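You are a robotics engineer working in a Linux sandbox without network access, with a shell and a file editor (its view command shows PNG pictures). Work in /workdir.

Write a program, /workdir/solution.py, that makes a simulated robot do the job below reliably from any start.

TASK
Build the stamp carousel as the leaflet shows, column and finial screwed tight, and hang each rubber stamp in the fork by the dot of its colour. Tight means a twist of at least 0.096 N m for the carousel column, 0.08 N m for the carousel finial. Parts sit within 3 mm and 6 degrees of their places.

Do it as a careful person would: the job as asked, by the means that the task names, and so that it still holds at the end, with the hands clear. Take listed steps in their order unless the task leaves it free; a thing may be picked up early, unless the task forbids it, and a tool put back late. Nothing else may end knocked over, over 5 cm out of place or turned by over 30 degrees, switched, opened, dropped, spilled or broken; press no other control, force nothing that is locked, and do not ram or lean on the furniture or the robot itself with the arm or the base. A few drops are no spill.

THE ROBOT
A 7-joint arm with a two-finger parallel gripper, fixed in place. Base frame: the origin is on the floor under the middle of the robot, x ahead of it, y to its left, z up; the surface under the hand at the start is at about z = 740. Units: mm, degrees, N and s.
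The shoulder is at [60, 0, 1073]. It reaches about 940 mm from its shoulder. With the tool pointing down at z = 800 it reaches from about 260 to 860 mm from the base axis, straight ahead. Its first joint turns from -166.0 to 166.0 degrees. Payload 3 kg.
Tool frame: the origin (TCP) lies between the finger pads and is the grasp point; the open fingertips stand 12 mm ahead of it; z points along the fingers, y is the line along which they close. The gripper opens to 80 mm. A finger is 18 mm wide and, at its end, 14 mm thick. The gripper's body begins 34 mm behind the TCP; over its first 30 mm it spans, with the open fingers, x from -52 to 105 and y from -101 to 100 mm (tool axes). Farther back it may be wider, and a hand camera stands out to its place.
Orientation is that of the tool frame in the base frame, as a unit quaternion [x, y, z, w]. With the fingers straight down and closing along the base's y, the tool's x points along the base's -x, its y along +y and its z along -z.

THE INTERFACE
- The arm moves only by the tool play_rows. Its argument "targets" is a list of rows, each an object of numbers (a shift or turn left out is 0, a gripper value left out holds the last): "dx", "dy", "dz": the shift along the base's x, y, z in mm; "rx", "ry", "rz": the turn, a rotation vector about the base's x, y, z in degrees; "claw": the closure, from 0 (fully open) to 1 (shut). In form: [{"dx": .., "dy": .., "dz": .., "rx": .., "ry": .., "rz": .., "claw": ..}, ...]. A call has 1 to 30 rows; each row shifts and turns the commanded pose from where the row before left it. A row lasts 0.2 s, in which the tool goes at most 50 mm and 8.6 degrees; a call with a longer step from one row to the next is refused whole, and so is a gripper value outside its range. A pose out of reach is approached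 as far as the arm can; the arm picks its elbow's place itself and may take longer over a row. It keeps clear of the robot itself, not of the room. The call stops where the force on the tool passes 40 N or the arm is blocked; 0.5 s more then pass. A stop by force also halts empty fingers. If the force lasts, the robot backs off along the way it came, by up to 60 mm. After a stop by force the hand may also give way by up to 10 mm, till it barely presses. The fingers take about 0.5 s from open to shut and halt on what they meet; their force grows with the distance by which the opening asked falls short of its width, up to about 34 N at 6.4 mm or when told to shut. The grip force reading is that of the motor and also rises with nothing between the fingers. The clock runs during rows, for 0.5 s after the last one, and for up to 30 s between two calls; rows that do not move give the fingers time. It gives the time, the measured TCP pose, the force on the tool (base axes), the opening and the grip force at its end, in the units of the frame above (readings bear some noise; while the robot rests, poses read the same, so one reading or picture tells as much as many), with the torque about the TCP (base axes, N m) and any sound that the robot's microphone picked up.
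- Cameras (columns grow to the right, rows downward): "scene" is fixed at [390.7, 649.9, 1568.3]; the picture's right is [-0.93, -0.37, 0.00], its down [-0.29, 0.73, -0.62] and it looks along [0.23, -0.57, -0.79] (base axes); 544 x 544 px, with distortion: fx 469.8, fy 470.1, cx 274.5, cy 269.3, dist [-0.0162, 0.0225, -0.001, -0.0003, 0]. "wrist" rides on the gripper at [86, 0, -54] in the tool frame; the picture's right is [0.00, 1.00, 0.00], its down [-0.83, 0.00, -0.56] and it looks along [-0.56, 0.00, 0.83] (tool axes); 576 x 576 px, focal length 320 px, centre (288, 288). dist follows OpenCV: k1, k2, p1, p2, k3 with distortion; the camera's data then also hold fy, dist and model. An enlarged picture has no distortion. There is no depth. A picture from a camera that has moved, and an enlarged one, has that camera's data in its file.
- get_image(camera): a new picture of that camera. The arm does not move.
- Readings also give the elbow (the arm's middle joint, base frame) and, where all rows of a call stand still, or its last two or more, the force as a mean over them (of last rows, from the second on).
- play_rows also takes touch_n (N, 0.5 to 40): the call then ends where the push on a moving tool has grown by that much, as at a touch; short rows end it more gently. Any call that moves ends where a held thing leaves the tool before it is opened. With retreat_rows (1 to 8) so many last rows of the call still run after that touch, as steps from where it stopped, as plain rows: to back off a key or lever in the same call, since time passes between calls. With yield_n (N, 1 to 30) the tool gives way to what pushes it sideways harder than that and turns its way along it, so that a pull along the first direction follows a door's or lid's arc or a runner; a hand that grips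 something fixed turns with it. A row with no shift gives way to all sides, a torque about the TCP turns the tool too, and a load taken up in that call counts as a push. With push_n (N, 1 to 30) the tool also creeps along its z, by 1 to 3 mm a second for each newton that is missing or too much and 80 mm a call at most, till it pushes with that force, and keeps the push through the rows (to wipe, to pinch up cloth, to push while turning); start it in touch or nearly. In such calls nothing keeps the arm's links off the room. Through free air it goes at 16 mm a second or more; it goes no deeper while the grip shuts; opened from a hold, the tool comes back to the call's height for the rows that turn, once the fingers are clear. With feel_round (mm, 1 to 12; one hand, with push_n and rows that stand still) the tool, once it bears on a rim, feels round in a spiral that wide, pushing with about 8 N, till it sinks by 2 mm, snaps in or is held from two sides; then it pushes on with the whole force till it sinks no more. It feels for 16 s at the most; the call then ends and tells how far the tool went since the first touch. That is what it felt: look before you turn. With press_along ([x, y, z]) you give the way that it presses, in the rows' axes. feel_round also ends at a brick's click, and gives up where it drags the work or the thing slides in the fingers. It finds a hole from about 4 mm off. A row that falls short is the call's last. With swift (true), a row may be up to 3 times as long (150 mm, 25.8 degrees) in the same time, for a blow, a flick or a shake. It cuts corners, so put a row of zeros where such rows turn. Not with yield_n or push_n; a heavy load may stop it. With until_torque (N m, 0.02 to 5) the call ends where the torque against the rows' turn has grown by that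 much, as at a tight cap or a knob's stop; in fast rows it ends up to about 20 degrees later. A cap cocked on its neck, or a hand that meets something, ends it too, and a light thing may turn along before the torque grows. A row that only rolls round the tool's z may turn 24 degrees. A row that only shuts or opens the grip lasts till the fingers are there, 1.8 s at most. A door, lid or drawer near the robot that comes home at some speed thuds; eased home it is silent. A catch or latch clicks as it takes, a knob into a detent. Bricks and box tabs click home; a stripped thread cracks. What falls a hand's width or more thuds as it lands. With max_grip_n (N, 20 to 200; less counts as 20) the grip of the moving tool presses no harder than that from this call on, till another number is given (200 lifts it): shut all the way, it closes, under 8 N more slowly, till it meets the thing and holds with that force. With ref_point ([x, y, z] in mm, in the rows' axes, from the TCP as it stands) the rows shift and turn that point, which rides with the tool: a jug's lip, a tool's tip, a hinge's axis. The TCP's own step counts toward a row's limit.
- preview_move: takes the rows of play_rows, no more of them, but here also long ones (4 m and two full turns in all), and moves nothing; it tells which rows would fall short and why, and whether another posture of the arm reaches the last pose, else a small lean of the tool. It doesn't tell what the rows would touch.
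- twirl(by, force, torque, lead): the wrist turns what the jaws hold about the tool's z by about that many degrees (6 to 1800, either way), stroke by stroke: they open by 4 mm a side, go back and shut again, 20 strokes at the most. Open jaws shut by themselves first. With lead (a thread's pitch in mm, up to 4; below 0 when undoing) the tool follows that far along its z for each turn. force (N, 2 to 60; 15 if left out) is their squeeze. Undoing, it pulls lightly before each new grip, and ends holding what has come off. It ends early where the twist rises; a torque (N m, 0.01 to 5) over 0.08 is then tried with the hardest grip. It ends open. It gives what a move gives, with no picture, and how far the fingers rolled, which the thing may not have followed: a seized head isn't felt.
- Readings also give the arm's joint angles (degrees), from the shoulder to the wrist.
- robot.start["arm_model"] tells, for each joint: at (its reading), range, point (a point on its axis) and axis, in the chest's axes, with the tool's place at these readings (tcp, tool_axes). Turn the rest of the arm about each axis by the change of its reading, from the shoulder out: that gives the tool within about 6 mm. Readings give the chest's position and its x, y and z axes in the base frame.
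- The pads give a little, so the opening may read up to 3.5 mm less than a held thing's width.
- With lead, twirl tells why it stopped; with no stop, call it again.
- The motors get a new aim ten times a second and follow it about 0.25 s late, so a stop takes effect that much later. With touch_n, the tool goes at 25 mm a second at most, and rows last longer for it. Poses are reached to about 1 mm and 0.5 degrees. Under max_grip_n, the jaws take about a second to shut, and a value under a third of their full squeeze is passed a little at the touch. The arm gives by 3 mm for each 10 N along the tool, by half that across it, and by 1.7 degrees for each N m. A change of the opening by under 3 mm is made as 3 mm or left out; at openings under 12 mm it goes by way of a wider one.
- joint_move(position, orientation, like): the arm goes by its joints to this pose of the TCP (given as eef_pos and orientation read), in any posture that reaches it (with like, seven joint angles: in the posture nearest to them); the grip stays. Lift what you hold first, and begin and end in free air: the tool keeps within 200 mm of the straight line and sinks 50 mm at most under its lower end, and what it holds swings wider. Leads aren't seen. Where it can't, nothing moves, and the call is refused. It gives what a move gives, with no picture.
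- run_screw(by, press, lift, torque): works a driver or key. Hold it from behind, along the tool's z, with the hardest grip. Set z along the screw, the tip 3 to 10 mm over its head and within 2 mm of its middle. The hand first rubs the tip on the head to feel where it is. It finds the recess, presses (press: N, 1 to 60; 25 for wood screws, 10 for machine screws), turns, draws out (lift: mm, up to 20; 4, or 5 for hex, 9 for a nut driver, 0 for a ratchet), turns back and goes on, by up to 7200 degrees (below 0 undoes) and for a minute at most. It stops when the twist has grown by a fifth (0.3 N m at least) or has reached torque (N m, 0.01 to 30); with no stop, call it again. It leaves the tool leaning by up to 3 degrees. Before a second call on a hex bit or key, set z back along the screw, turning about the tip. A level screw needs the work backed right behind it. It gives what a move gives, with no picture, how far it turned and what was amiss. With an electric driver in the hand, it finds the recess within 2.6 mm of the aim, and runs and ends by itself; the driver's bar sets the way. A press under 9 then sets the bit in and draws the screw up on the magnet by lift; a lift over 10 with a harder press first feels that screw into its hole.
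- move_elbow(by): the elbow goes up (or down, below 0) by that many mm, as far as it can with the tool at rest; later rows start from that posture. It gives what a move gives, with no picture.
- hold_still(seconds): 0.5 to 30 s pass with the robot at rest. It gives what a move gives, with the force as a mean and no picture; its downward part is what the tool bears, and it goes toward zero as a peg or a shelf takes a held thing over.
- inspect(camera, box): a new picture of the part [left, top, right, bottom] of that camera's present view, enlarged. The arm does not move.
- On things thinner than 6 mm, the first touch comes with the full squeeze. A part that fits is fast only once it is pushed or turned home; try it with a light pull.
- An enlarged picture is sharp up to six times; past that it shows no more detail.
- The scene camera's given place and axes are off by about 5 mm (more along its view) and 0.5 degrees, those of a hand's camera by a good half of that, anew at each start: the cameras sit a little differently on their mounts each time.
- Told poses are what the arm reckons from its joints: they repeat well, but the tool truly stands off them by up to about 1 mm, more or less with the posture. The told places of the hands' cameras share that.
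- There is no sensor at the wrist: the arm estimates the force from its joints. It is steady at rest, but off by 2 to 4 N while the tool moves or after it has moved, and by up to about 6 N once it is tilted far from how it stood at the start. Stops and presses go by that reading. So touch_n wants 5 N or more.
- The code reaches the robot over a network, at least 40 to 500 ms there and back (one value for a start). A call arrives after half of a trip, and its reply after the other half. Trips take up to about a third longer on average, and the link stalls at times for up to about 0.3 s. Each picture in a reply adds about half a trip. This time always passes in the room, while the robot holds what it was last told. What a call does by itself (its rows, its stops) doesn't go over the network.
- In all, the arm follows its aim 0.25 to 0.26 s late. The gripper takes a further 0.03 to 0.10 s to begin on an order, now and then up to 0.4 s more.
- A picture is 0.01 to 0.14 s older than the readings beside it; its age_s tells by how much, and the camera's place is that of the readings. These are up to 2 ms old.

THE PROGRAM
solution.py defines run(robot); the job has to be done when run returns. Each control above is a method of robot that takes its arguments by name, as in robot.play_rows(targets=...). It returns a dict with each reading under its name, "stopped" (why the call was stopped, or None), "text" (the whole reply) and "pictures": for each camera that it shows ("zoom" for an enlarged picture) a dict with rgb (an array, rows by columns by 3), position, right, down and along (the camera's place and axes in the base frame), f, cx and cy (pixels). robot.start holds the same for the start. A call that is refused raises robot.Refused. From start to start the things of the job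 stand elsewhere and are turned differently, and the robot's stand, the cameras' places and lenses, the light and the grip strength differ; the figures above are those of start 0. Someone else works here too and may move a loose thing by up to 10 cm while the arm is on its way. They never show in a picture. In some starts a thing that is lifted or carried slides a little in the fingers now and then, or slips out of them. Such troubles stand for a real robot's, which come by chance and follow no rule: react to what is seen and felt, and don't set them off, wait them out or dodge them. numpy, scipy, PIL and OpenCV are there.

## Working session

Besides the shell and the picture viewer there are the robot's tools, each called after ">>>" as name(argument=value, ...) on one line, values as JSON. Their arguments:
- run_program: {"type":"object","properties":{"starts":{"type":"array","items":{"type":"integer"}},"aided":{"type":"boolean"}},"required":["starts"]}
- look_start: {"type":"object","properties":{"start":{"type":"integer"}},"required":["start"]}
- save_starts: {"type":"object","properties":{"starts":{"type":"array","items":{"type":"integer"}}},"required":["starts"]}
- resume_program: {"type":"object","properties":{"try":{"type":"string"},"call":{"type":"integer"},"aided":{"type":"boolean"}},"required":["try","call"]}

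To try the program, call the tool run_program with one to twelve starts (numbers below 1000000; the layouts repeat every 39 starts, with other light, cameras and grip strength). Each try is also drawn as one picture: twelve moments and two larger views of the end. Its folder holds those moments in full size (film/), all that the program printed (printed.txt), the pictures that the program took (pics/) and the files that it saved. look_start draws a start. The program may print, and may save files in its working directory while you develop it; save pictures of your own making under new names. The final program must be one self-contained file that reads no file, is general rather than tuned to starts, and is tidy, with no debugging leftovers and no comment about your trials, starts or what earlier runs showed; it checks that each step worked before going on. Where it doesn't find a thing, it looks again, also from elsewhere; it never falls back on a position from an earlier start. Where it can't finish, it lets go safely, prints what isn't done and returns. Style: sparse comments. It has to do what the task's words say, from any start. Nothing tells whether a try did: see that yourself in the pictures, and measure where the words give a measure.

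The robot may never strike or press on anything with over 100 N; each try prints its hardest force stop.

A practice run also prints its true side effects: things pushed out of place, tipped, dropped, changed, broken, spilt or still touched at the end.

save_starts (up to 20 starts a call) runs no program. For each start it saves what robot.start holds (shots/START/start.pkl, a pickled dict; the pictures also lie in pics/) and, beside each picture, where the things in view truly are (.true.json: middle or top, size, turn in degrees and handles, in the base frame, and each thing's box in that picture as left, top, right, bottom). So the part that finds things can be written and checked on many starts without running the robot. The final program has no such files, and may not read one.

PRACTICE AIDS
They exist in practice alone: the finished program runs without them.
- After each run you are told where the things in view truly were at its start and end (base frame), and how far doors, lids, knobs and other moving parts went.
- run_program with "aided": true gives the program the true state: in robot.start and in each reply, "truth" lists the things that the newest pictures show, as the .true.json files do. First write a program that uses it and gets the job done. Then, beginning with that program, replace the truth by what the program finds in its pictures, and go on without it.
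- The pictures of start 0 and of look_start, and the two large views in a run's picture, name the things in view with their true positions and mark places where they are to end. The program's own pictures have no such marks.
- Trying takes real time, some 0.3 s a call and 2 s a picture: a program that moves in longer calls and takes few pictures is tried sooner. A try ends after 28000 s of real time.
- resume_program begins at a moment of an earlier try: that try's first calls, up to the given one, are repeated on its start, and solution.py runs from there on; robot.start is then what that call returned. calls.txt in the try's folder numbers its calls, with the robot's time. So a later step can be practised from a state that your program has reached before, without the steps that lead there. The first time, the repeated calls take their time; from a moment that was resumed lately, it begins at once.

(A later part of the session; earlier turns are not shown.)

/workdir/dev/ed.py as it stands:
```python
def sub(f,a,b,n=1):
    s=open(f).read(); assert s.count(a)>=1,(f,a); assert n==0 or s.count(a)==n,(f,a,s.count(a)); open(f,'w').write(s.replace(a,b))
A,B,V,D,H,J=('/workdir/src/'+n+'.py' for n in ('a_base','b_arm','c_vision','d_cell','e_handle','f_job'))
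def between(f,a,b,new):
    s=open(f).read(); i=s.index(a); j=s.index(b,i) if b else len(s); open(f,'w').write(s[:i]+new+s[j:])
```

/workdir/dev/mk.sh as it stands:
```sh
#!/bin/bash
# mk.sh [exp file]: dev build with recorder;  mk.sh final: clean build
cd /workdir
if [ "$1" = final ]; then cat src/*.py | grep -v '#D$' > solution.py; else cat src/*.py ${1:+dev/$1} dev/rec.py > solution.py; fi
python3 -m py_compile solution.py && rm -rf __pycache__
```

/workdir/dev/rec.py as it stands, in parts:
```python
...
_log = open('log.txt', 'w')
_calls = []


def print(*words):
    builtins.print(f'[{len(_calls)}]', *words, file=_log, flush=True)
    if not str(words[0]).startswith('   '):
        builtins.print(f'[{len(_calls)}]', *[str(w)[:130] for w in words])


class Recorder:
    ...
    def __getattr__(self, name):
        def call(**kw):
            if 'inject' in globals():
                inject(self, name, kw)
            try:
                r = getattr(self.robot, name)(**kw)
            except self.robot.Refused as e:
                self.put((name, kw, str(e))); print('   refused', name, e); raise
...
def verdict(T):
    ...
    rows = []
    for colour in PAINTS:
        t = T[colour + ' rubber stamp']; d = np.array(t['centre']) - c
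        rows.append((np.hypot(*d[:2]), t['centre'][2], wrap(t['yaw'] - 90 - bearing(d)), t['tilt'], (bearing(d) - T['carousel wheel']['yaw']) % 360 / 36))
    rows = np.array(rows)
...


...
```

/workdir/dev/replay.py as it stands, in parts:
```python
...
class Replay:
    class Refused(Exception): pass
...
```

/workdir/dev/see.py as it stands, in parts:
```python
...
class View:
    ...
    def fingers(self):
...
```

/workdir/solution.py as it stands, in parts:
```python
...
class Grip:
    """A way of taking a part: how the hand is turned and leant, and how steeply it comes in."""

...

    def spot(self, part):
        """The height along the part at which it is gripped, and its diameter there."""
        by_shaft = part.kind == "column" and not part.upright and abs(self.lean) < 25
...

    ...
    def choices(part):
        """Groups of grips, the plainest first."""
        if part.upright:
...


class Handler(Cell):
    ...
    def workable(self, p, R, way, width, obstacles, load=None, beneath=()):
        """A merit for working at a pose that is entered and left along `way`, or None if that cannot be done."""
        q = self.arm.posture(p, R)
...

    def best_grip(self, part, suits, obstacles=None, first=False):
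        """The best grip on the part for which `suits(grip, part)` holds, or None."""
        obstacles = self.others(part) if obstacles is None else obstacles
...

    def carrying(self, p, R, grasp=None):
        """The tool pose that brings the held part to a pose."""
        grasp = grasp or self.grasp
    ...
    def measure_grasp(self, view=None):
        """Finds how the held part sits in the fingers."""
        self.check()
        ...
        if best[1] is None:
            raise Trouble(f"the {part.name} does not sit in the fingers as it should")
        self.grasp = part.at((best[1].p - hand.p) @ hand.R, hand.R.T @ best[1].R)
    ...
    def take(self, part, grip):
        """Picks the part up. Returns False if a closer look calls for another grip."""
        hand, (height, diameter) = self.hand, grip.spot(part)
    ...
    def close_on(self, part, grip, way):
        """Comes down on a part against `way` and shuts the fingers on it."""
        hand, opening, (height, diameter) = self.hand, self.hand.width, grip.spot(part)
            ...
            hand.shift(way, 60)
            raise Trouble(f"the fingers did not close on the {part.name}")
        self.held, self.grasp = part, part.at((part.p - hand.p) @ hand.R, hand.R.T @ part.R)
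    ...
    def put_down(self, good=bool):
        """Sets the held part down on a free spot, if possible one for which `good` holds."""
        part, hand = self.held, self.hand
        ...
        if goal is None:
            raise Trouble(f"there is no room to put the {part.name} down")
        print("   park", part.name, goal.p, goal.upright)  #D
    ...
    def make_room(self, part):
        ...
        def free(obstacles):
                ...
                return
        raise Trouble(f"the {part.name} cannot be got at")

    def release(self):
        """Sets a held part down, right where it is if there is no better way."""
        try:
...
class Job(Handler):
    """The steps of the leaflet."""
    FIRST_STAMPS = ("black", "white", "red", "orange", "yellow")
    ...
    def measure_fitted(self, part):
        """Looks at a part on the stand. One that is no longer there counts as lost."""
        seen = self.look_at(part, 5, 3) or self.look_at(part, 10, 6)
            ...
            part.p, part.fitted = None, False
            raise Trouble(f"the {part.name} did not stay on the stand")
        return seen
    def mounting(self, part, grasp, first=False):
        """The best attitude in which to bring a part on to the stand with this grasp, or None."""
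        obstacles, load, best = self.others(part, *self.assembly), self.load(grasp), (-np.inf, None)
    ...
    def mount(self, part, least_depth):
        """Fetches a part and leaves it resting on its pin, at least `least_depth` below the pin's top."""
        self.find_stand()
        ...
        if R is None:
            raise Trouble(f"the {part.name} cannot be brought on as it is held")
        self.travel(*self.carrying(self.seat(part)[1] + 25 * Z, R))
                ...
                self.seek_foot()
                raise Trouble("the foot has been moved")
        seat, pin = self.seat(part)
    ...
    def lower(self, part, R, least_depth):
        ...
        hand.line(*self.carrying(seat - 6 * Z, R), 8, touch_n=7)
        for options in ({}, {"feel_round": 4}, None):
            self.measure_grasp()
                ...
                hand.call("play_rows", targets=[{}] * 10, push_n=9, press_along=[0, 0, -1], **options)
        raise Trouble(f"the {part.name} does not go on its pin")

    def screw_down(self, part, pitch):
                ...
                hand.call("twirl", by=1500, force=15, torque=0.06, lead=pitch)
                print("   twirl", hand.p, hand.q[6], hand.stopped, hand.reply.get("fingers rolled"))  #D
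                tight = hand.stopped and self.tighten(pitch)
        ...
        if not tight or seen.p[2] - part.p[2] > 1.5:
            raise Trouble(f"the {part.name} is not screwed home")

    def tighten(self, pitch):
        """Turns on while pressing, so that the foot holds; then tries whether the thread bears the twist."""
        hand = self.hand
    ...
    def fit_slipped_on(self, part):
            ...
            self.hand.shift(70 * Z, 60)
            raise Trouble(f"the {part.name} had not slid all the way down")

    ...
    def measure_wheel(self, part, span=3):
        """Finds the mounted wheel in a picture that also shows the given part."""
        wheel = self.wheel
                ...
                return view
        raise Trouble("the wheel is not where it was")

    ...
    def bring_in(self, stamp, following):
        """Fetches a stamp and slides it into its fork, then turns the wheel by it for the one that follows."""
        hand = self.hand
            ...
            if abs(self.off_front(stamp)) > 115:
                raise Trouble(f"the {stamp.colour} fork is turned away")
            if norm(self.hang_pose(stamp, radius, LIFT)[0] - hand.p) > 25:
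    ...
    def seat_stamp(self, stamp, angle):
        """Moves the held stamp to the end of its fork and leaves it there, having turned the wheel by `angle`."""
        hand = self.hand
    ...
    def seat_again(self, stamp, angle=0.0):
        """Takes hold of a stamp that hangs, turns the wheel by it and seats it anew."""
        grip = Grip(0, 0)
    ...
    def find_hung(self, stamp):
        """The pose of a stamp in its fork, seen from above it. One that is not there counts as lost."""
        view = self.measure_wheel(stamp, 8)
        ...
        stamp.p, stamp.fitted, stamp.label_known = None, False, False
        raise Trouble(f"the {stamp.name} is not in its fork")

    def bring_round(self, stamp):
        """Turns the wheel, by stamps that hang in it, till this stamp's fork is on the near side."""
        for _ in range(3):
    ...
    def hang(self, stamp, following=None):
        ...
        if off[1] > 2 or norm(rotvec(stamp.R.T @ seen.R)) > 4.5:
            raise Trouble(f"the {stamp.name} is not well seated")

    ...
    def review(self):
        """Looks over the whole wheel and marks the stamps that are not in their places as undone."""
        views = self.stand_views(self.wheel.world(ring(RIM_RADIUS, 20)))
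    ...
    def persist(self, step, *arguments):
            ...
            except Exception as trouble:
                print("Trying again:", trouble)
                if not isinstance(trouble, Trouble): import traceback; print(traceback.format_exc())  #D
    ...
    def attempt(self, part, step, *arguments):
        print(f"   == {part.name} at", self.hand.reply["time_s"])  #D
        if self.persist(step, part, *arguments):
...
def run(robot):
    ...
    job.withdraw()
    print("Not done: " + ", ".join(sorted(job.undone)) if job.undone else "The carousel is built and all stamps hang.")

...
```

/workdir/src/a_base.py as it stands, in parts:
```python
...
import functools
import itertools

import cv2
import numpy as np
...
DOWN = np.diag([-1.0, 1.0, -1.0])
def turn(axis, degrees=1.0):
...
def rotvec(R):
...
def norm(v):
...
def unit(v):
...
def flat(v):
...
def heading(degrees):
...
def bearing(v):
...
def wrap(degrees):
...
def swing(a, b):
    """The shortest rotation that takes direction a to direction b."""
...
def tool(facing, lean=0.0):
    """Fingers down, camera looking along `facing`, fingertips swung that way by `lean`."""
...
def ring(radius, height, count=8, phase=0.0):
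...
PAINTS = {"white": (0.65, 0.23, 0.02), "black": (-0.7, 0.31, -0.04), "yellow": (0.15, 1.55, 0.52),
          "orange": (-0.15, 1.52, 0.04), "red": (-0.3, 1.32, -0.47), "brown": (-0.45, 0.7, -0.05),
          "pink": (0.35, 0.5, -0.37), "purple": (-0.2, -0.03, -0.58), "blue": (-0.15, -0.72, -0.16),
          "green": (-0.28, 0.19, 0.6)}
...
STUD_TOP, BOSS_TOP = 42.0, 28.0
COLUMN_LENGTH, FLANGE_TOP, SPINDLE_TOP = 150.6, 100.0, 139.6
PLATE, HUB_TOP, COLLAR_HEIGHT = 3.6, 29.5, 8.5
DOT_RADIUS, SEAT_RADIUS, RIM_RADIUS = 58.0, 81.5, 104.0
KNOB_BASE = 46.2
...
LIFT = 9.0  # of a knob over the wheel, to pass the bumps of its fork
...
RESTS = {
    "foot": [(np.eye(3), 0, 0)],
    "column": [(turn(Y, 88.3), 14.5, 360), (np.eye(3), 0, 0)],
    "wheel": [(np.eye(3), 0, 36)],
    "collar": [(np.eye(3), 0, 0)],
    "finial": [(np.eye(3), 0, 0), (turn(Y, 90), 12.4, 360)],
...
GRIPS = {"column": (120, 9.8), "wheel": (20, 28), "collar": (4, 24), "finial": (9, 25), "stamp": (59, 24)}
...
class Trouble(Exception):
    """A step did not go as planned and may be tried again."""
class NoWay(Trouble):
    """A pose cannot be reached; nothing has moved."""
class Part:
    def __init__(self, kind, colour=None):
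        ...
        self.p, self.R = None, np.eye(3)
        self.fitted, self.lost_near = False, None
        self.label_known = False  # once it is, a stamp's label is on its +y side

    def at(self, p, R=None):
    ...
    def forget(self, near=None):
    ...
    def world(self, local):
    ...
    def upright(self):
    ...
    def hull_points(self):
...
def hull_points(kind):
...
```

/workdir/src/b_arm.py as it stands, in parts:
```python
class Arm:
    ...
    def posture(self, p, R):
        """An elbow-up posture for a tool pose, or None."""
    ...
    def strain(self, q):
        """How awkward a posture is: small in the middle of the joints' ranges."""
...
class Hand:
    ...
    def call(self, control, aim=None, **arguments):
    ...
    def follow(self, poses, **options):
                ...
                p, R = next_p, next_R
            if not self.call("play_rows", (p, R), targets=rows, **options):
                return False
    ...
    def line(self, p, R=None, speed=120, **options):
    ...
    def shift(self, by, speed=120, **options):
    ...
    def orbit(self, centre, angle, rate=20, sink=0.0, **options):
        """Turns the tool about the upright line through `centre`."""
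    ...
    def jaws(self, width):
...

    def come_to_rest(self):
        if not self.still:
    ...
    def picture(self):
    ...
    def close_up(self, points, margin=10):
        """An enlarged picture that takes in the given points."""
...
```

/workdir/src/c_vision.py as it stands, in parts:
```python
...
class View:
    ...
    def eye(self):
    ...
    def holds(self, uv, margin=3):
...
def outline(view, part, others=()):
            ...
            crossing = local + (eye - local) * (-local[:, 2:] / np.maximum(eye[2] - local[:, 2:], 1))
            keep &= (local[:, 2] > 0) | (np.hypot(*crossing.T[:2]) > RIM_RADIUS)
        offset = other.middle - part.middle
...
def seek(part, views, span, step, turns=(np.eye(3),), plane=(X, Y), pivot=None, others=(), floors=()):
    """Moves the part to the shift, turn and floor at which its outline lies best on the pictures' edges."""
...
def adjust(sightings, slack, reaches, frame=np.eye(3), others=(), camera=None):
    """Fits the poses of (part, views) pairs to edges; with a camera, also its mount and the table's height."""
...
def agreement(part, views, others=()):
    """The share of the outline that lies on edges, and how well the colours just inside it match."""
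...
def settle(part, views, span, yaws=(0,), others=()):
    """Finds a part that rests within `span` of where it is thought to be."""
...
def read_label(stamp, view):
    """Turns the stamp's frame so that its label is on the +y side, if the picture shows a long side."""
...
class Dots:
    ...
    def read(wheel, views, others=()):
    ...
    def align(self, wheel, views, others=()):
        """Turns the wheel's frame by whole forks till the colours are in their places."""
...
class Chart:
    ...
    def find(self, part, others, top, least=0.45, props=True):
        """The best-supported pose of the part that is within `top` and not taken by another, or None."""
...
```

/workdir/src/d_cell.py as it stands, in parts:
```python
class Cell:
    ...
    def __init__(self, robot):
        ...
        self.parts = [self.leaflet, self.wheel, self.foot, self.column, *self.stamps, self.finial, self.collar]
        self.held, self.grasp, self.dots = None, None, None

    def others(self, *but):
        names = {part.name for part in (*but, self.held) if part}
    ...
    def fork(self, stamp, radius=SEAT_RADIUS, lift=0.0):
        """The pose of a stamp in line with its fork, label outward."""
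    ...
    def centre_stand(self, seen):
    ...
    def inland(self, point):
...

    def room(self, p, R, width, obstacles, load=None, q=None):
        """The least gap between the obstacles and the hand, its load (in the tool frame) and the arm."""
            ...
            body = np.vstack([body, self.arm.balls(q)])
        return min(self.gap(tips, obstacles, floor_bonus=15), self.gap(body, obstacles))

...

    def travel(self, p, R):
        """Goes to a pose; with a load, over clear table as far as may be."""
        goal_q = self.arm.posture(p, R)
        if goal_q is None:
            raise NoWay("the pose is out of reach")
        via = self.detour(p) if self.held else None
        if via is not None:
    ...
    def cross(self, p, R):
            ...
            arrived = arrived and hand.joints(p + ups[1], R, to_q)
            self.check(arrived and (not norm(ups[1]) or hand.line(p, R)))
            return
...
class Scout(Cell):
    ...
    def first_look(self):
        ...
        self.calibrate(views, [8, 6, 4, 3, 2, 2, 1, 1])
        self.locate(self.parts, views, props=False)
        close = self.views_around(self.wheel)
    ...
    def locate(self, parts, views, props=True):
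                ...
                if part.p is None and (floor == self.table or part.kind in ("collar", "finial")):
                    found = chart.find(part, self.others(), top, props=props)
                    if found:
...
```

```bash
cd /workdir; cat > src/e_handle.py <<'E'


class Grip(typing.NamedTuple):
    """A way of taking a part: how the hand is turned and leant, and how steeply it comes in."""
    spin: float
    lean: float
    slant: float = 0.0

    def spot(self, part):
        """The height along the part at which it is gripped, and its diameter there."""
        by_shaft = part.kind == "column" and not part.upright and abs(self.lean) < 25
        return (60, 22.7) if by_shaft else GRIPS[part.kind]

    def pose(self, part):
        height, _ = self.spot(part)
        least = 1.5 + 9 * abs(heading(self.lean)).sum() + (PLATE + 1 if part.kind == "wheel" else 0)
        if part.upright:
            R, pads = part.R @ tool(self.spin - 90, self.lean), part.world(max(height, least) * Z)
        else:
            R, pads = tool(bearing(part.R[:, 2]) + self.spin, self.lean), part.world(height * Z)
            pads[2] = max(pads[2], part.lowest + least)
        return pads - 3 * R[:, 2], R

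    def way_out(self, R):
        return 70 * unit(Z - self.slant * unit(flat(R[:, 2])))

    def grasp(self, part):
        p, R = self.pose(part)
        return part.at((part.p - p) @ R, R.T @ part.R)

    @staticmethod
    def choices(part):
        """Groups of grips, the plainest first."""
        if part.upright:
            return [[Grip(spin, lean, slant) for spin in range(-165, 181, 15)]
                    for lean, slant in ((0, 0), (-12, 0), (-22, 0), (-32, 0), (-42, 0), (-52, 0), (25, 0),
                                        (-45, 1), (-60, 4))]
        return [[Grip(spin, lean, slant) for spin in spins] for spins, lean, slant in (
            ((0,), -45, 0), ((0,), -37, 0), ((0,), -52, 0), ((0,), -45, 1), ((0, 180), 0, 0), ((0, 180), -15, 0),
            ((0, 180), 15, 0), ((0, 180), -30, 0), ((180,), -45, 0), ((0, 180), 30, 0))]


def any_grip(grip, part, quick=False):
    return True


def plain_grip(grip, part, quick=False):
    return not grip.slant and grip.lean > -35


def righting_grip(grip, part, quick=False):
    """A grip with which the part can be put down upright."""
    return part.upright or (grip.spin == 0 and grip.lean < -44)


class Handler(Scout):
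    """Picks parts up, measures them in the hand, puts them down and clears the way to them."""

    def workable(self, p, R, way, width, obstacles, load=None, beneath=(), margin=4):
        """A merit for working at a pose that is entered and left along `way`, or None if that cannot be done."""
        q = self.arm.posture(p, R)
        if q is None or (beneath and self.room(p, R, width, beneath, floor_bonus=2) < 0):
            return None
        room = self.room(p, R, width, obstacles, load, q)
        if room < margin or self.arm.posture(p + way, R) is None:
            return None
        room = min(room, self.slide_room(p, R, way, width, obstacles, load))
        return None if room < margin else min(room, 16) - self.arm.strain(q)

    def grip_merit(self, part, grip, obstacles, margin=4):
        p, R = grip.pose(part)
        way, points = grip.way_out(R), part.hull_points()
        beneath = [other for other in obstacles if other.kind in ("foot", "wheel") and other.distance(points).min() < 3]
        clear = [other for other in obstacles if other not in beneath]
        merit = self.workable(p, R, way, grip.spot(part)[1] + 16, clear, None, beneath + [part], margin)
        return merit if merit is not None and self.slides_clear([part], way, clear, 0) else None

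    def best_grip(self, part, suits, obstacles=None, first=False):
        """The best grip on the part for which `suits(grip, part)` holds, or None."""
        obstacles = self.others(part) if obstacles is None else obstacles
        best = (-np.inf, None)
        for rank, group in enumerate(Grip.choices(part)):
            if best[0] > 8 - 4 * rank:
                break
            for grip in group:
                merit = self.grip_merit(part, grip, obstacles) if suits(grip, part, quick=True) else None
                if merit is not None:
                    merit -= 4 * rank + 8 * part.failed_grips.count(grip) + abs(grip.spin) / 6 * (part.kind == "stamp")
                    if merit > best[0] and suits(grip, part):
                        best = (merit, grip)
                        if first:
                            return grip
        return best[1]

    def carrying(self, p, R, grasp=None):
        """The tool pose that brings the held part to a pose."""
        grasp = grasp or self.grasp
        tool_R = R @ grasp.R.T
        return p - tool_R @ grasp.p, tool_R

    def track(self):
        self.held.p, self.held.R = self.hand.p + self.hand.R @ self.grasp.p, self.hand.R @ self.grasp.R

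    def measure_grasp(self, view=None):
        """Finds how the held part sits in the fingers."""
        self.check()
        self.track()
        hand, part = self.hand, self.held
        spins = [turn(part.R[:, 2], a) for a in (range(-21, 22, 3) if part.kind in ("wheel", "stamp") else (0,))]
        others = [self.wheel] if self.wheel.fitted and part.kind == "stamp" else []
        view, best = view or hand.close_up(part.hull_points(), 8), (0.45, None)
        for span, tips in ((0, ()), (4, range(-12, 13, 4)), (16, range(-32, 33, 4))):
            if span > 4:
                view = hand.close_up(part.hull_points(), 25)
                self.check()
            trial, R = part.at(part.p), view.hand_R
            if span:
                turns = [turn(R[:, 1], tip) @ spin for tip in tips for spin in spins]
                seek(trial, [view], span, 2, turns, R.T[::2], view.hand_p, others)
            adjust([(trial, [view])], [3, 0.6, 3, 0.7, 4, 2], [3, 2, 1.5, 1, 0.7, 0.6, 0.6], R, others)
            edge, _ = agreement(trial, [view], others)
            print("   grasp", part.name, span, round(edge, 2), (trial.p - part.p) @ R, rotvec(trial.R @ part.R.T) @ R)  #D
            if edge > best[0]:
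                best = (edge + 0.03, trial)
            if best[0] > (0.63 if span else 0.8):
                break
        if best[1] is None:
            raise Trouble(f"the {part.name} does not sit in the fingers as it should")
        self.grasp = part.at((best[1].p - hand.p) @ hand.R, hand.R.T @ best[1].R)
        self.track()
        return view

    # Picking up

    def fetch(self, part, suits):
        """Picks a part up with a grip that suits, moving it or what is in its way first if need be."""
        def handy(moved):
            lying_stamp = moved.kind == "stamp" and not moved.upright
            return self.best_grip(moved, righting_grip if lying_stamp else suits, first=True)

        for _ in range(10):
            self.sight(part)
            grip = self.best_grip(part, suits)
            print("   fetch", part.name, part.p, part.R[:, 2], grip)  #D
            if grip:
                if self.take(part, grip):
                    return
            elif not (self.relay(part, handy)
                      or self.make_room(part, lambda rest: self.best_grip(part, any_grip, rest, first=True))
                      or self.drag(part)
                      or self.make_room(part, lambda rest: self.drag_plan(part, rest))):
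                break
        raise Trouble(f"the {part.name} cannot be got at")

    def take(self, part, grip):
        """Picks the part up. Returns False if a closer look calls for another grip."""
        hand, (height, diameter), (p, R) = self.hand, grip.spot(part), grip.pose(part)
        way = grip.way_out(R)
        part.failed_grips.append(grip)
        self.travel(p + way, R, diameter + 16)
        view = self.refind(part, 8)
        if not view:
            before = part.middle
            self.search([part])
            if part.p is None or norm(part.middle - before) > 8:
                part.failed_grips.pop()
            return False
        if part.kind == "stamp" and not part.label_known:
            read_label(part, view)
        if norm(rotvec(grip.pose(part)[1] @ R.T)) > 30:
            part.failed_grips.pop()
            return False
        if self.grip_merit(part, grip, self.others(part), margin=2) is None:
            return False
        self.close_on(part, grip, way)
        part.failed_grips.pop()
        self.check(hand.shift(6 * Z, 20) and hand.shift(way, 60))
        view = self.measure_grasp()
        # The fingers centre what they hold, so a sideways offset is the camera's.
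        self.camera.mount[0] -= np.clip((part.world(height * Z) - view.hand_p) @ view.hand_R[:, 1], -1, 1)
        return True

    def close_on(self, part, grip, way):
        """Comes down on a part against `way` and shuts the fingers on it."""
        hand, opening, (height, diameter) = self.hand, self.hand.width, grip.spot(part)
        p, R = grip.pose(part)
        self.check(hand.line(p + 0.4 * way, R, 70))
        reached = hand.line(p, R, 25, touch_n=12) and self.refind(part, 3)
        if reached:
            p, R = grip.pose(part)
            reached = norm(p - hand.aim[0]) < 1.2 or (hand.line(p, R, 20, touch_n=12) and self.refind(part, 3))
        if not (reached and hand.shut_on(diameter)):
            hand.jaws(opening)
            hand.shift(way, 60)
            raise Trouble(f"the fingers did not close on the {part.name}")
        self.held, self.grasp = part, part.at((part.p - hand.p) @ hand.R, hand.R.T @ part.R)
        self.grasp.p -= self.grasp.world(height * Z)[1] * Y

    # Putting down

    def let_go(self, rise=60):
        hand = self.hand
        self.track()
        hand.jaws(hand.width + 10)
        self.held, self.grasp = None, None
        self.check(hand.shift(20 * Z, 30) and hand.shift((rise - 20) * Z, 80))

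    def free_spots(self, part):
        """Places on the table, away from its edge, from the stand and from all else; the nearest first."""
        size = {"wheel": 112, "column": 85}.get(part.kind, 35)
        spots = self.table_spots(range(400, 741, 40), 40, max(size + 25, 110))
        gaps = np.min([other.distance(spots + 5 * Z) for other in self.others(part)], axis=0) - size
        if self.foot.p is not None:
            gaps = np.minimum(gaps, np.linalg.norm(spots - self.foot.p, axis=1) - size - 160)
        costs = np.linalg.norm(spots - part.middle, axis=1) / 4 - np.minimum(gaps, 90)
        return [spots[i] for i in np.argsort(costs) if gaps[i] > 22]

    def attitudes(self):
        """Ways in which the held part may be put down, the better first."""
        kind, axis = self.held.kind, DOWN @ self.grasp.R[:, 2]
        goals = (X, -X, Z) if kind == "column" else (Z, X, -X) if len(RESTS[kind]) > 1 else (Z,)
        tools = [swing(axis, goal) @ DOWN for goal in goals]
        return [R @ self.grasp.R for R in tools if R[2, 2] < -0.5]

    def parking(self, good):
        """A resting pose on the table that the held part can be brought to and for which `good` holds."""
        part, obstacles, load = self.held, self.others(), self.load()
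        for attitude, spot in itertools.product(self.attitudes(), self.free_spots(part)[:60:3]):
            options = []
            for yaw in range(0, 360, 20):
                trial = part.at(np.zeros(3), turn(Z, yaw) @ attitude)
                trial.p = spot - flat(trial.middle) - trial.lowest * Z
                merit = self.workable(*self.carrying(trial.p, trial.R), 60 * Z, 40, obstacles, load)
                if merit is not None:
                    options.append((merit, trial))
            for _, trial in sorted(options, key=lambda option: -option[0])[:6]:
                if good(trial):
                    return trial
        return None

    def put_down(self, good=bool):
        """Sets the held part down on a free spot, if possible one for which `good` holds."""
        part, hand = self.held, self.hand
        goal = self.parking(good) or self.parking(bool)
        if goal is None:
            raise Trouble(f"there is no room to put the {part.name} down")
        print("   park", part.name, goal.p, goal.R[:, 2])  #D
        self.travel(*self.carrying(goal.p + 30 * Z, goal.R))
        with contextlib.suppress(Trouble):
            self.measure_grasp()
        if part is not self.held:
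            raise Trouble(f"the {part.name} slipped out of the fingers")
        hand.line(*self.carrying(goal.p + 8 * Z, goal.R), 40)
        hand.line(*self.carrying(goal.p - 0.7 * Z, goal.R), 8, touch_n=7)
        self.check()
        self.let_go()
        part.p, part.R, part.label_known = goal.p, goal.R, False
        if not part.upright:
            self.search([part])

    def release(self):
        """Sets a held part down, right where it is if there is no better way."""
        with contextlib.suppress(Trouble):
            self.put_down()
        if self.held:
            part = self.held
            self.track()
            self.hand.shift((self.table - 3 - part.lowest) * Z, 25, touch_n=7)
            self.let_go()
            part.forget()

    # Clearing the way

    def relay(self, part, good=bool):
        """Moves a part to a place for which `good` holds. Returns False if there is no grip on it."""
        grip = self.best_grip(part, righting_grip) or (not part.upright and self.best_grip(part, any_grip))
        print("   relay", part.name, grip)  #D
        if grip and self.take(part, grip):
            self.put_down(good)
        return bool(grip)

    def make_room(self, part, free):
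        """Moves a neighbour or the stand so that `free(obstacles)` comes true. Returns False if there is no way."""
        near = [other for other in self.loose if other is not part and norm(other.middle - part.middle) < 300]
        near = sorted(near, key=lambda other: norm(other.middle - part.middle))[:4]
        stands = [[], self.assembly] if self.column.fitted and part.lowest < self.table + 25 else [[]]
        for stand in stands:
            if free(self.others(part, *stand, *near)):
                for group in (group for count in range(5) for group in itertools.combinations(near, count)):
                    rest = self.others(part, *stand, *group)
                    if free(rest) and (any(self.relay(other, lambda moved: free(rest + [moved])) for other in group)
                                       or (stand and self.shift_stand(lambda moved: free(rest + moved)))):
                        return True
        return False

    def drag_plan(self, part, obstacles):
        """How to draw a part to a better place under the fingertips: the tool's pose and the shift, or None."""
        def comfort(by):
            point = part.middle + by
            reach, gaps = norm(flat(point - self.arm.base)), [other.distance(point[None])[0] for other in obstacles]
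            return min(gaps + [self.inland(point), 110]) - max(reach - 780, 420 - reach, 0) - norm(by) / 5

        height, diameter = Grip(0, 0).spot(part)
        top = 2 * part.middle - part.p if part.upright else part.world(height * Z) + diameter / 2 * Z
        spots = part.world(ring(84, PLATE, 10)) if part is self.wheel else [top]
        shifts = [length * heading(angle) for length in (45, 90) for angle in range(0, 360, 20)]
        for by in sorted(shifts, key=comfort, reverse=True):
            if part.lowest > self.table + 25 or comfort(by) < comfort(0) + 10:
                break
            if self.slides_clear([part], by, obstacles):
                spot = max(spots, key=lambda point: point @ by)
                for lean, spin in itertools.product((0, -15, -30, -45), (0, -45, 45, -90, 90, 180)):
                    R = tool(bearing(by) + spin, lean)
                    p = spot - R @ [-9 * (lean < 0), 0, 12]
                    if (self.slide_room(p, R, by, 0, obstacles) > 6
                            and all(self.workable(end, R, 70 * Z, 0, obstacles) is not None for end in (p, p + by))):
                        return p, R, by
        return None

    def drag(self, part):
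        """Draws a part that cannot be gripped along the table. Returns False if there is no way to."""
        hand, plan = self.hand, self.drag_plan(part, self.others(part))
        if plan is None:
            return False
        p, R, by = plan
        self.travel(p + 70 * Z, R, 0)
        self.check(hand.line(p + 20 * Z, R, 70))
        hand.line(p - 3 * Z, R, 15, touch_n=7)
        count = int(norm(by) / 5)
        rows = [{}] * 4 + [{"dx": by[0] / count, "dy": by[1] / count}] * count
        hand.call("play_rows", targets=rows, push_n=12, press_along=[0, 0, -1])
        print("   dragged", part.name, by, hand.p - p, hand.force, hand.stopped)  #D
        self.check(hand.shift(80 * Z, 60))
        part.p = part.p + by
        self.search([part])
        return True

    def stand_hold(self, by):
        """The tool's pose for carrying the stand by its top along `by`, and the diameter there; or None."""
        height, diameter = ((SPINDLE_TOP + 14, 25) if self.finial.fitted else (SPINDLE_TOP + 13, 5.6)
                            if self.collar.fitted else (FLANGE_TOP + HUB_TOP + 13.5, 9.8))
        p, obstacles = self.foot.p + (BOSS_TOP + height) * Z, self.others(*self.assembly)
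        if self.slides_clear(self.assembly, by, obstacles):
            for R in (tool(self.front + 180 + spin) for spin in (0, 45, -45, 90, -90)):
                if all(self.workable(p + share * by, R, 50 * Z, 40, obstacles) is not None for share in (0, 0.5, 1)):
                    return p, R, diameter
        return None

    def shift_stand(self, good):
        """Moves the stand to a place where `good` holds for its parts. Returns False if there is none."""
        def cost(by):
            centre = self.foot.p + by
            reach = norm(flat(centre - self.arm.base))
            crowd = sum(max(190 - other.distance(centre[None] + 60 * Z)[0], 0) for other in self.others(*self.assembly))
            return norm(by) + 2 * crowd + 3 * max(reach - 700, 540 - reach, 0)

        shifts = [length * heading(angle) for length in (60, 100, 140, 180) for angle in range(0, 360, 20)]
        for by in sorted(shifts, key=cost):
            if (self.inland(self.foot.p + by) > 130 and self.stand_hold(by)
                    and good([part.at(part.p + by) for part in self.assembly])):
                self.move_stand(by)
                return True
        return False

    def move_stand(self, by):
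        """Lifts the stand just off the table and sets it down `by` further."""
        self.find_stand()
        hand, hold = self.hand, self.stand_hold(by)
        if hold is None:
            raise Trouble("the stand cannot be moved")
        p, R, diameter = hold
        self.travel(p + 45 * Z, R, diameter + 18)
        if hand.line(p, R, 25, touch_n=12) and hand.shut_on(diameter):
            shares = (1 - np.cos(np.linspace(0, np.pi, 21))) / 2
            path = [up * Z for up in (3, 6, 9)] + [11 * Z + share * by for share in shares]
            hand.follow([(p + step, R) for step in path + [by + up * Z for up in (9, 7, 5, 3, 1.5, 0)]])
            print("   stand moved", by, hand.p - p, hand.force, hand.width, hand.stopped)  #D
            hand.come_to_rest()
            self.stand_moved += flat(hand.p - p)
            self.centre_stand(self.foot.at(flat(hand.p)))
        hand.jaws(diameter + 18)
        self.check(hand.shift(60 * Z, 60))
        self.find_stand()
E
python3 - <<'E'
exec(open('/workdir/dev/ed.py').read())
sub(A,"import itertools\n","import itertools\nimport typing\n")
sub(A,"        self.fitted, self.lost_near = False, None\n","        self.fitted, self.lost_near, self.failed_grips = False, None, []\n")
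sub(B,"    def come_to_rest(self):","""    def shut_on(self, diameter):
        self.jaws(0)
        return diameter - 4 < self.width < diameter + 2

    def come_to_rest(self):""")
sub(V,"keep &= (local[:, 2] > 0) | (np.hypot","keep &= (eye[2] < 0) | (local[:, 2] > 0) | (np.hypot")
sub(D,"        self.held, self.grasp, self.dots = None, None, None\n","        self.held, self.grasp, self.dots = None, None, None\n        self.stand_moved = np.zeros(3)\n")
sub(D,"def room(self, p, R, width, obstacles, load=None, q=None):","def room(self, p, R, width, obstacles, load=None, q=None, floor_bonus=15):")
sub(D,"self.gap(tips, obstacles, floor_bonus=15)","self.gap(tips, obstacles, floor_bonus)")
sub(D,'''    def travel(self, p, R):
        """Goes to a pose; with a load, over clear table as far as may be."""
        goal_q = self.arm.posture(p, R)
        if goal_q is None:
            raise NoWay("the pose is out of reach")
''','''    def travel(self, p, R, opening=None):
        """Goes to a pose; with a load, over clear table as far as may be."""
        goal_q = self.arm.posture(p, R)
        if goal_q is None:
            raise NoWay("the pose is out of reach")
        if opening is not None:
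            self.hand.jaws(opening)
''')
sub(D,"""            self.check(arrived and (not norm(ups[1]) or hand.line(p, R)))""","""            self.check(arrived and (not norm(ups[1]) or hand.line(p, R)))""")
sub(D,"""        self.locate(self.parts, views, props=False)""","""        self.locate(self.parts, views, props=False)""")
sub(D,"found = chart.find(part, self.others(), top, props=props)","found = chart.find(part, self.others(), top, props=props and part not in (self.leaflet, self.foot))")
E
cat > src/f_job.py <<'E'


class Job(Handler):
    """The steps of the leaflet."""
    FIRST_STAMPS = ("black", "white", "red", "orange", "yellow")

    def __init__(self, robot):
        super().__init__(robot)
        self.home = self.hand.aim
        self.undone = {part.name for part in (self.column, self.wheel, self.collar, self.finial, *self.stamps)}

    @property
    def hung(self):
        return [stamp for stamp in self.stamps if stamp.fitted]

    # The stand

    def measure_fitted(self, part):
        """Looks at a part on the stand. One that is no longer there counts as lost."""
        seen = self.look_at(part, 5, 3) or self.look_at(part, 10, 6)
        if not seen:
            part.forget()
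            raise Trouble(f"the {part.name} did not stay on the stand")
        return seen

    def mounting(self, part, grasp, first=False):
        """The best attitude in which to bring a part on to the stand with this grasp, or None."""
        obstacles, load, best = self.others(part, *self.assembly), self.load(grasp), (-np.inf, None)
        for yaw in range(0, 360, 12):
            p, R = self.carrying(self.seat(part)[0], turn(Z, yaw), grasp)
            merit = None if R[2, 2] > -0.5 else self.workable(p, R, 75 * Z, 40, obstacles, load, self.assembly)
            if merit is not None:
                merit -= abs(wrap(bearing(R[:, 1]) + 90 - self.front)) / 40
                if part.kind == "wheel":
                    merit -= abs(wrap(yaw + self.dots.angles[self.FIRST_STAMPS[0]] - self.front)) / 15
                best = max(best, (merit, yaw), key=lambda item: item[0])
                if first:
                    break
        return None if best[1] is None else turn(Z, best[1])

    def suits_mounting(self, grip, part, quick=False):
        if quick:
            return part.upright or (grip.spin == 0 and grip.lean < -30)
        return self.mounting(part, grip.grasp(part), first=True) is not None

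    def mount(self, part, least_depth):
        """Fetches a part and leaves it resting on its pin, at least `least_depth` below the pin's top."""
        self.find_stand()
        if part is self.wheel:
            self.clear_round_stand()
        self.fetch(part, self.suits_mounting)
        R = self.mounting(part, self.grasp)
        if R is None:
            raise Trouble(f"the {part.name} cannot be brought on as it is held")
        self.travel(*self.carrying(self.seat(part)[1] + 25 * Z, R))
        self.measure_grasp()
        if self.wheel.fitted:
            self.measure_wheel(part, 8)
        elif part is self.column and settle(self.foot.at(self.foot.p), [self.hand.picture()], 3, others=[part])[0] < 0.3:
            raise Trouble("the foot has been moved")
        seat, pin = self.seat(part)
        try:
            self.lower(part, R, least_depth)
        except Trouble:
            self.hand.shift((pin[2] - seat[2] + 30) * Z, 30)
            if not self.held:  # it may have fallen into place
                part.p, part.R, part.fitted = seat, R, True
            raise
        self.let_go()
        part.p, part.R, part.fitted = flat(pin) + max(part.p[2], seat[2]) * Z, R, True

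    def lower(self, part, R, least_depth):
        hand, (seat, pin) = self.hand, self.seat(part)
        self.check(hand.line(*self.carrying(pin + 4 * Z, R), 30))
        self.measure_grasp()
        self.check(hand.line(*self.carrying(pin + 3 * Z, R), 10))
        hand.line(*self.carrying(seat - 6 * Z, R), 8, touch_n=7)
        for options in ({}, {"feel_round": 4}, None):
            self.measure_grasp()
            print("   mount", part.name, part.p - pin, hand.force, (hand.stopped or "")[:60])  #D
            if part.p[2] < seat[2] - 4:
                break
            if pin[2] - part.p[2] >= least_depth and norm(flat(part.p - pin)) < 3:
                return
            if options is not None:
                hand.call("play_rows", targets=[{}] * 10, push_n=9, press_along=[0, 0, -1], **options)
        raise Trouble(f"the {part.name} does not go on its pin")

    def screw_down(self, part, pitch):
        hand, (height, diameter) = self.hand, GRIPS[part.kind]
        seen = self.measure_fitted(part)
        self.centre_stand(seen)
        spot, R = seen.world((height + 5) * Z), tool(self.front + 180 + 120)
        self.travel(spot + 45 * Z, R, diameter + 18)
        tight = False
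        if hand.line(spot, R, 25, touch_n=12) and hand.shut_on(diameter):
            hand.line(flat(self.foot.p) + spot[2] * Z, R, 10)
            for _ in range(6):
                hand.call("twirl", by=1500, force=15, torque=0.06, lead=pitch)
                print("   twirl", hand.p, hand.q[6], hand.stopped, hand.reply.get("fingers rolled"))  #D
                tight = hand.stopped and self.tighten(pitch)
                if tight:
                    break
        hand.jaws(diameter + 18)
        self.check(hand.shift(60 * Z, 60))
        if tight:
            part.p = self.seat(part)[0]
        seen = self.measure_fitted(part)
        if not tight or seen.p[2] - part.p[2] > 1.5:
            raise Trouble(f"the {part.name} is not screwed home")

    def tighten(self, pitch):
        """Turns on while pressing, so that the foot holds; then tries whether the thread bears the twist."""
        hand = self.hand
        back = min(hand.q[6] + 120, 160)
        self.check(hand.line(hand.aim[0], turn(Z, back) @ hand.aim[1]))
        hand.jaws(0)
        hand.call("play_rows", targets=[{}] * 4, push_n=10)
        hand.call("play_rows", targets=[{"rz": -2}] * 20, push_n=10, until_torque=0.3)
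        print("   press", hand.p, hand.q[6], (hand.stopped or "")[:60])  #D
        hand.jaws(hand.width + 10)
        hand.call("twirl", by=90, force=15, torque=0.12, lead=pitch)
        print("   proof", hand.p, hand.q[6], hand.stopped, hand.reply.get("fingers rolled"))  #D
        return "twist" in (hand.stopped or "") and abs(hand.reply["fingers rolled"]) < 40

    def fit_screwed(self, part, least_depth, pitch):
        if not part.fitted:
            self.mount(part, least_depth)
        self.screw_down(part, pitch)

    def fit_slipped_on(self, part):
        if not part.fitted:
            seat, pin = self.seat(part)
            self.mount(part, pin[2] - seat[2] - 2.5)
        seen = self.measure_fitted(part)
        self.centre_stand(seen)
        high = seen.p[2] - self.seat(part)[0][2]
        if high > 2.5:
            self.travel(2 * seen.middle - seen.p + 60 * Z, tool(self.front + 180), 15)
            self.hand.shift(-(50 + high) * Z, 20, touch_n=10)
            self.hand.shift(70 * Z, 60)
            raise Trouble(f"the {part.name} had not slid all the way down")

    def clear_round_stand(self):
        """Moves away whatever would be hidden or hard to pick up once the wheel is on."""
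        coming = [self.wheel.at(self.seat(self.wheel)[0] - drop * Z, np.eye(3)) for drop in (-25, -12, 0, 20, 42)]

        def out_of_the_way(part):
            distance = np.inf if part.p is None else norm(flat(part.middle - self.foot.p))
            rest = self.others(part, self.wheel) + coming
            return distance > 260 or (distance > 150 and self.best_grip(part, plain_grip, rest, first=True))

        for part in (*self.stamps, self.collar, self.finial):
            for _ in range(3):
                if not out_of_the_way(part):
                    self.sight(part)
                if not out_of_the_way(part):
                    self.relay(part, out_of_the_way)

    # The stamps

    def off_front(self, stamp):
        return wrap(bearing(self.fork(stamp)[1][:, 1]) - self.front)

    def fit_wheel(self, views, wide):
        """Brings the assembly into line with the mounted wheel as it is seen. Returns whether it was."""
        trial = self.wheel.at(self.wheel.p)
        above = [other for other in (self.collar, self.finial, *self.stamps) if other.fitted or other is self.held]
        if wide:
            seek(trial, views, 8, 2, [turn(Z, yaw) for yaw in range(-18, 19, 2)], others=above)
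        adjust([(trial, views)], [2, 2, 1, 1, 1, 8], [3, 2, 1.5, 1, 0.7, 0.6, 0.6], others=above)
        edge, _ = agreement(trial, views, above)
        print("   wheel", round(edge, 2), trial.p - self.wheel.p, rotvec(trial.R @ self.wheel.R.T), trial.R[:, 2])  #D
        if edge > 0.55:
            self.dots.align(trial, views, above)
            self.centre_stand(trial)
        return edge > 0.55

    def measure_wheel(self, part, span=3):
        """Finds the mounted wheel in a picture that also shows the given part."""
        if self.held:
            self.check()
            self.track()
        view = self.hand.close_up(np.vstack([self.wheel.world(ring(DOT_RADIUS + 6, PLATE)), part.hull_points()]), 5)
        if self.held and part.kind == "stamp":
            self.measure_grasp(view)
        if not (self.fit_wheel([view], span > 3) or self.fit_wheel([view], True)):
            raise Trouble("the wheel is not where it was")
        return view

    def suits_hanging(self, grip, stamp, quick=False):
        spin = abs(grip.spin) if stamp.label_known else min(abs(grip.spin), 180 - abs(grip.spin))
        return stamp.upright and spin <= 30 and -15 < grip.lean <= 0

    def hang_pose(self, stamp, radius, lift):
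        return self.carrying(*self.fork(stamp, radius, lift))

    def bring_in(self, stamp, following):
        """Fetches a stamp and slides it into its fork, then turns the wheel by it for the one that follows."""
        hand = self.hand
        self.fetch(stamp, self.suits_hanging)
        self.travel(*self.hang_pose(stamp, 145, LIFT))
        for radius in (145, 120):
            self.measure_wheel(stamp, 8 if radius > 130 else 3)
            if abs(self.off_front(stamp)) > 115:
                raise Trouble(f"the {stamp.colour} fork is turned away")
            if norm(self.hang_pose(stamp, radius, LIFT)[0] - hand.p) > 25:
                self.travel(*self.hang_pose(stamp, 145, LIFT))
            self.check(hand.line(*self.hang_pose(stamp, 120 if radius > 130 else 114, LIFT), 30))
        here = self.off_front(stamp)
        self.seat_stamp(stamp, np.clip(here + wrap(18 - self.off_front(following)), -70, 70) - here if following else 0)

    def seat_stamp(self, stamp, angle):
        """Moves the held stamp to the end of its fork and leaves it there, having turned the wheel by `angle`."""
        hand = self.hand
        try:
            self.check(hand.line(*self.hang_pose(stamp, 88, LIFT), 20, touch_n=8))
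            if abs(angle) > 3:
                self.check(hand.orbit(self.wheel.p, angle))
                self.centre_stand(self.wheel.at(self.wheel.p, turn(Z, angle) @ self.wheel.R))
            self.measure_grasp()
            self.check(hand.line(*self.hang_pose(stamp, SEAT_RADIUS, 5), 15))
            self.check(hand.line(*self.hang_pose(stamp, SEAT_RADIUS, 0.2), 10))
        except Trouble:
            if self.held:
                hand.shift(55 * unit(flat(hand.p - self.wheel.p)), 25, touch_n=15)
            else:  # it may have fallen into its fork
                (stamp.p, stamp.R), stamp.fitted, stamp.label_known = self.fork(stamp), True, True
                hand.shift(50 * Z, 60)
            raise
        self.let_go(50)
        (stamp.p, stamp.R), stamp.fitted = self.fork(stamp), True

    def seat_again(self, stamp, angle=0.0):
        """Takes hold of a stamp that hangs, turns the wheel by it and seats it anew."""
        grip = Grip(0, 0)
        p, R = grip.pose(stamp)
        self.travel(p + 50 * Z, R, 34)
        seen = self.find_hung(stamp)
        stamp.p, stamp.R = seen.p, turn(Z, bearing(seen.R[:, 0]))
        self.close_on(stamp, grip, 50 * Z)
        stamp.fitted = False
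        self.hand.shift(LIFT * Z, 15)
        self.seat_stamp(stamp, angle)

    def find_hung(self, stamp):
        """The pose of a stamp in its fork, seen from above it. One that is not there counts as lost."""
        view, others = self.measure_wheel(stamp, 8), [self.wheel]
        for span in (0, 24):
            trial = stamp.at(stamp.p)
            if span:
                seek(trial, [view], span, 1.5, [turn(Z, yaw) for yaw in range(-40, 41, 8)], others=others)
            adjust([(trial, [view])], [3, 3, 1, 3, 3, 6], [3, 2, 1.5, 1, 0.7, 0.6], stamp.R, others)
            edge, colour = agreement(trial, [view], others)
            print("   hung", stamp.name, round(edge, 2), round(colour, 2), (trial.world(KNOB_BASE * Z) - stamp.world(KNOB_BASE * Z)) @ stamp.R, rotvec(stamp.R.T @ trial.R))  #D
            if edge > (0.4 if span else 0.55) and colour > 0.1:
                return trial
        stamp.forget()
        raise Trouble(f"the {stamp.name} is not in its fork")

    def bring_round(self, stamp):
        """Turns the wheel, by stamps that hang in it, till this stamp's fork is on the near side."""
        for _ in range(3):
            off = self.off_front(stamp)
            turns = [(end - self.off_front(other), other) for other in self.hung for end in range(-70, 71, 10)
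                     if abs(self.off_front(other)) < 110]
            if abs(off) > 95 and turns:
                angle, handle = min(turns, key=lambda item: abs(wrap(off + item[0])) + abs(item[0]) / 10)
                self.seat_again(handle, angle)

    def hang(self, stamp, following=None):
        self.bring_round(stamp)
        if stamp.fitted:
            self.seat_again(stamp)
        else:
            self.bring_in(stamp, following)
        seen = self.find_hung(stamp)
        off = (seen.world(KNOB_BASE * Z) - stamp.world(KNOB_BASE * Z)) @ stamp.R
        if off[1] > 2 or norm(rotvec(stamp.R.T @ seen.R)) > 4.5:
            raise Trouble(f"the {stamp.name} is not well seated")

    def hang_all(self, first, later):
        waiting = list(first)
        while waiting:
            stamp = min(waiting, key=lambda other: abs(self.off_front(other) - 10))
            waiting.remove(stamp)
            following = min(waiting or later, default=None,
                            key=lambda other: abs(wrap(self.off_front(other) - self.off_front(stamp) - 5)))
            self.attempt(stamp, self.hang, following)

    def review(self):
        """Looks over the whole wheel and marks the stamps that are not in their places as undone."""
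        views = self.stand_views(self.wheel.world(ring(RIM_RADIUS, 20)))
        if not self.fit_wheel(views, True):
            raise Trouble("the wheel is not where it was")
        for stamp in self.stamps:
            knob = Part("knob", stamp.colour).at(*self.fork(stamp))
            edge, colour = settle(knob, views, 3, others=[part for part in (self.finial, *self.hung) if part is not stamp])
            off = (knob.p - self.fork(stamp)[0]) @ knob.R
            print("   review", stamp.name, round(edge, 2), round(colour, 2), off)  #D
            if not stamp.fitted or edge < 0.4 or colour < 0.1 or off[1] > 3:
                self.undone.add(stamp.name)

    def put_stand_back(self):
        if norm(self.stand_moved) > 20:
            self.move_stand(-self.stand_moved)

    # The whole job

    def persist(self, step, *arguments):
        """Tries a step several times. Returns whether it worked."""
        for count in range(8):
            try:
                if self.held:
                    self.release()
                if count and self.wheel.fitted and self.collar.fitted:
                    self.find_stand()
                step(*arguments)
                return True
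            except Exception as trouble:
                print("Trying again:", trouble)
                if not isinstance(trouble, Trouble): import traceback; print(traceback.format_exc())  #D
        return False

    def attempt(self, part, step, *arguments):
        print(f"   == {part.name} at", self.hand.reply["time_s"])  #D
        if self.persist(step, part, *arguments):
            self.undone.discard(part.name)
        return part.name not in self.undone

    def build(self):
        if not (self.persist(self.first_look)
                and self.attempt(self.column, self.fit_screwed, 5, 1.25)
                and self.attempt(self.wheel, self.fit_slipped_on)
                and self.attempt(self.collar, self.fit_slipped_on)
                and self.attempt(self.finial, self.fit_screwed, 2, 1.0)):
            return
        first = [stamp for stamp in self.stamps if stamp.colour in self.FIRST_STAMPS]
        later = [stamp for stamp in self.stamps if stamp not in first]
        self.hang_all(first, later)
        self.hang_all(later, [])
        for _ in range(2):
            self.persist(self.put_stand_back)
            self.persist(self.review)
            again = [stamp for stamp in first + later if stamp.name in self.undone]
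            if not again:
                return
            self.hang_all(again, [])

    def withdraw(self):
        try:
            if self.held:
                self.release()
            self.travel(*self.home)
        except Trouble:
            if not self.held:
                self.hand.shift(80 * Z)


def run(robot):
    job = Job(robot)
    job.build()
    job.withdraw()
    print("Not done: " + ", ".join(sorted(job.undone)) if job.undone else "The carousel is built and all stamps hang.")
E
python3 -m pyflakes --version; cat src/*.py > /tmp/w/all.py; python3 -m py_compile /tmp/w/all.py && echo ok
```

```text
ok
python3.13: No module named pyflakes
```

```bash
cd /workdir; python3 - <<'E'
exec(open('/workdir/dev/ed.py').read())
sub(D,"        self.stand_moved = np.zeros(3)\n","        self.stand_home = None\n")
sub(H,"            self.stand_moved += flat(hand.p - p)\n","")
sub(H,"        p, R, diameter = hold\n","        p, R, diameter = hold\n        self.stand_home = self.foot.p if self.stand_home is None else self.stand_home\n")
sub(H,"for R in tools if R[2, 2] < -0.5]","for R in tools if R[2, 2] < -0.45]")
sub(J,"""        if norm(self.stand_moved) > 20:
            self.move_stand(-self.stand_moved)""","""        if self.stand_home is not None and norm(self.stand_home - self.foot.p) > 20:
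            self.move_stand(self.stand_home - self.foot.p)""")
sub(J,"(stamp.p, stamp.R), stamp.fitted, stamp.label_known = self.fork(stamp), True, True","(stamp.p, stamp.R), stamp.fitted = self.fork(stamp), True")
R='/workdir/dev/rec.py'
sub(R,"""            if 'inject' in globals():
                inject(self, name, kw)
            try:
                r = getattr(self.robot, name)(**kw)
""","""            try:
                r = (inject(self, name, kw) if 'inject' in globals() else None) or getattr(self.robot, name)(**kw)
""")
sub(R,"""    for colour in PAINTS:
        t = T[colour + ' rubber stamp']""","""    for colour in PAINTS:
        if colour + ' rubber stamp' not in T: continue
        t = T[colour + ' rubber stamp']""")
sub(R,"""    if not str(words[0]).startswith('   '):
        builtins""","""    if not str(words[0]).startswith('   ') and (_said.append(str(words)) or _said.count(str(words)) < 3):
        builtins""")
sub(R,"_calls = []\n","_calls = []\n_said = []\n")
open('/workdir/dev/inj.py','w').write('''

_init, _inj = Job.__init__, dict(job=None, part=None, left=None, count=0)
DROP_P, DROP_MAX = 0.4, 6


def _new_init(self, robot):
    _init(self, robot)
    _inj.update(job=self, rng=np.random.default_rng(int(robot.start['pictures']['wrist']['rgb'].astype(np.int64).sum())))


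Job.__init__ = _new_init


def inject(rec, name, kw):
    job = _inj['job']
    if job is None: return
    if job.held is not _inj['part']:
        rng = _inj['rng']
        _inj['part'], _inj['left'] = job.held, None
        if job.held and _inj['count'] < DROP_MAX and rng.random() < DROP_P:
            _inj['left'] = rng.uniform(35, 250 + 1.2 * norm(flat(job.hand.p - job.foot.p)))
    if _inj['left'] is None: return
    if name == 'joint_move':
        d = norm(np.array(kw['position']) - job.hand.p)
        if d > _inj['left']: raise rec.robot.Refused('injected')
        _inj['left'] -= d
    elif name == 'play_rows' and 'push_n' not in kw:
        rows = kw['targets']
        for i, row in enumerate(rows):
            _inj['left'] -= norm([row.get(k, 0) for k in ('dx', 'dy', 'dz')])
            if _inj['left'] < 0:
                _inj['left'], _inj['count'] = None, _inj['count'] + 1
                rows = rows[:i] + [dict(row, claw=max(1 - (job.hand.width + 8) / 80, 0))] + rows[i + 1:i + 3]
                rec.robot.play_rows(**dict(kw, targets=rows))
                r = dict(rec.robot.play_rows(targets=[{}, {}, {}]))
                r['width'], r['stopped'] = 0.0, 'injected slip'
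                print('DROP', job.held.name, np.round(r['eef_pos']), 'r', round(norm(flat(r['eef_pos'] - job.foot.p))))
                return r
''')
E
dev/mk.sh && echo built
```

```text
built
```

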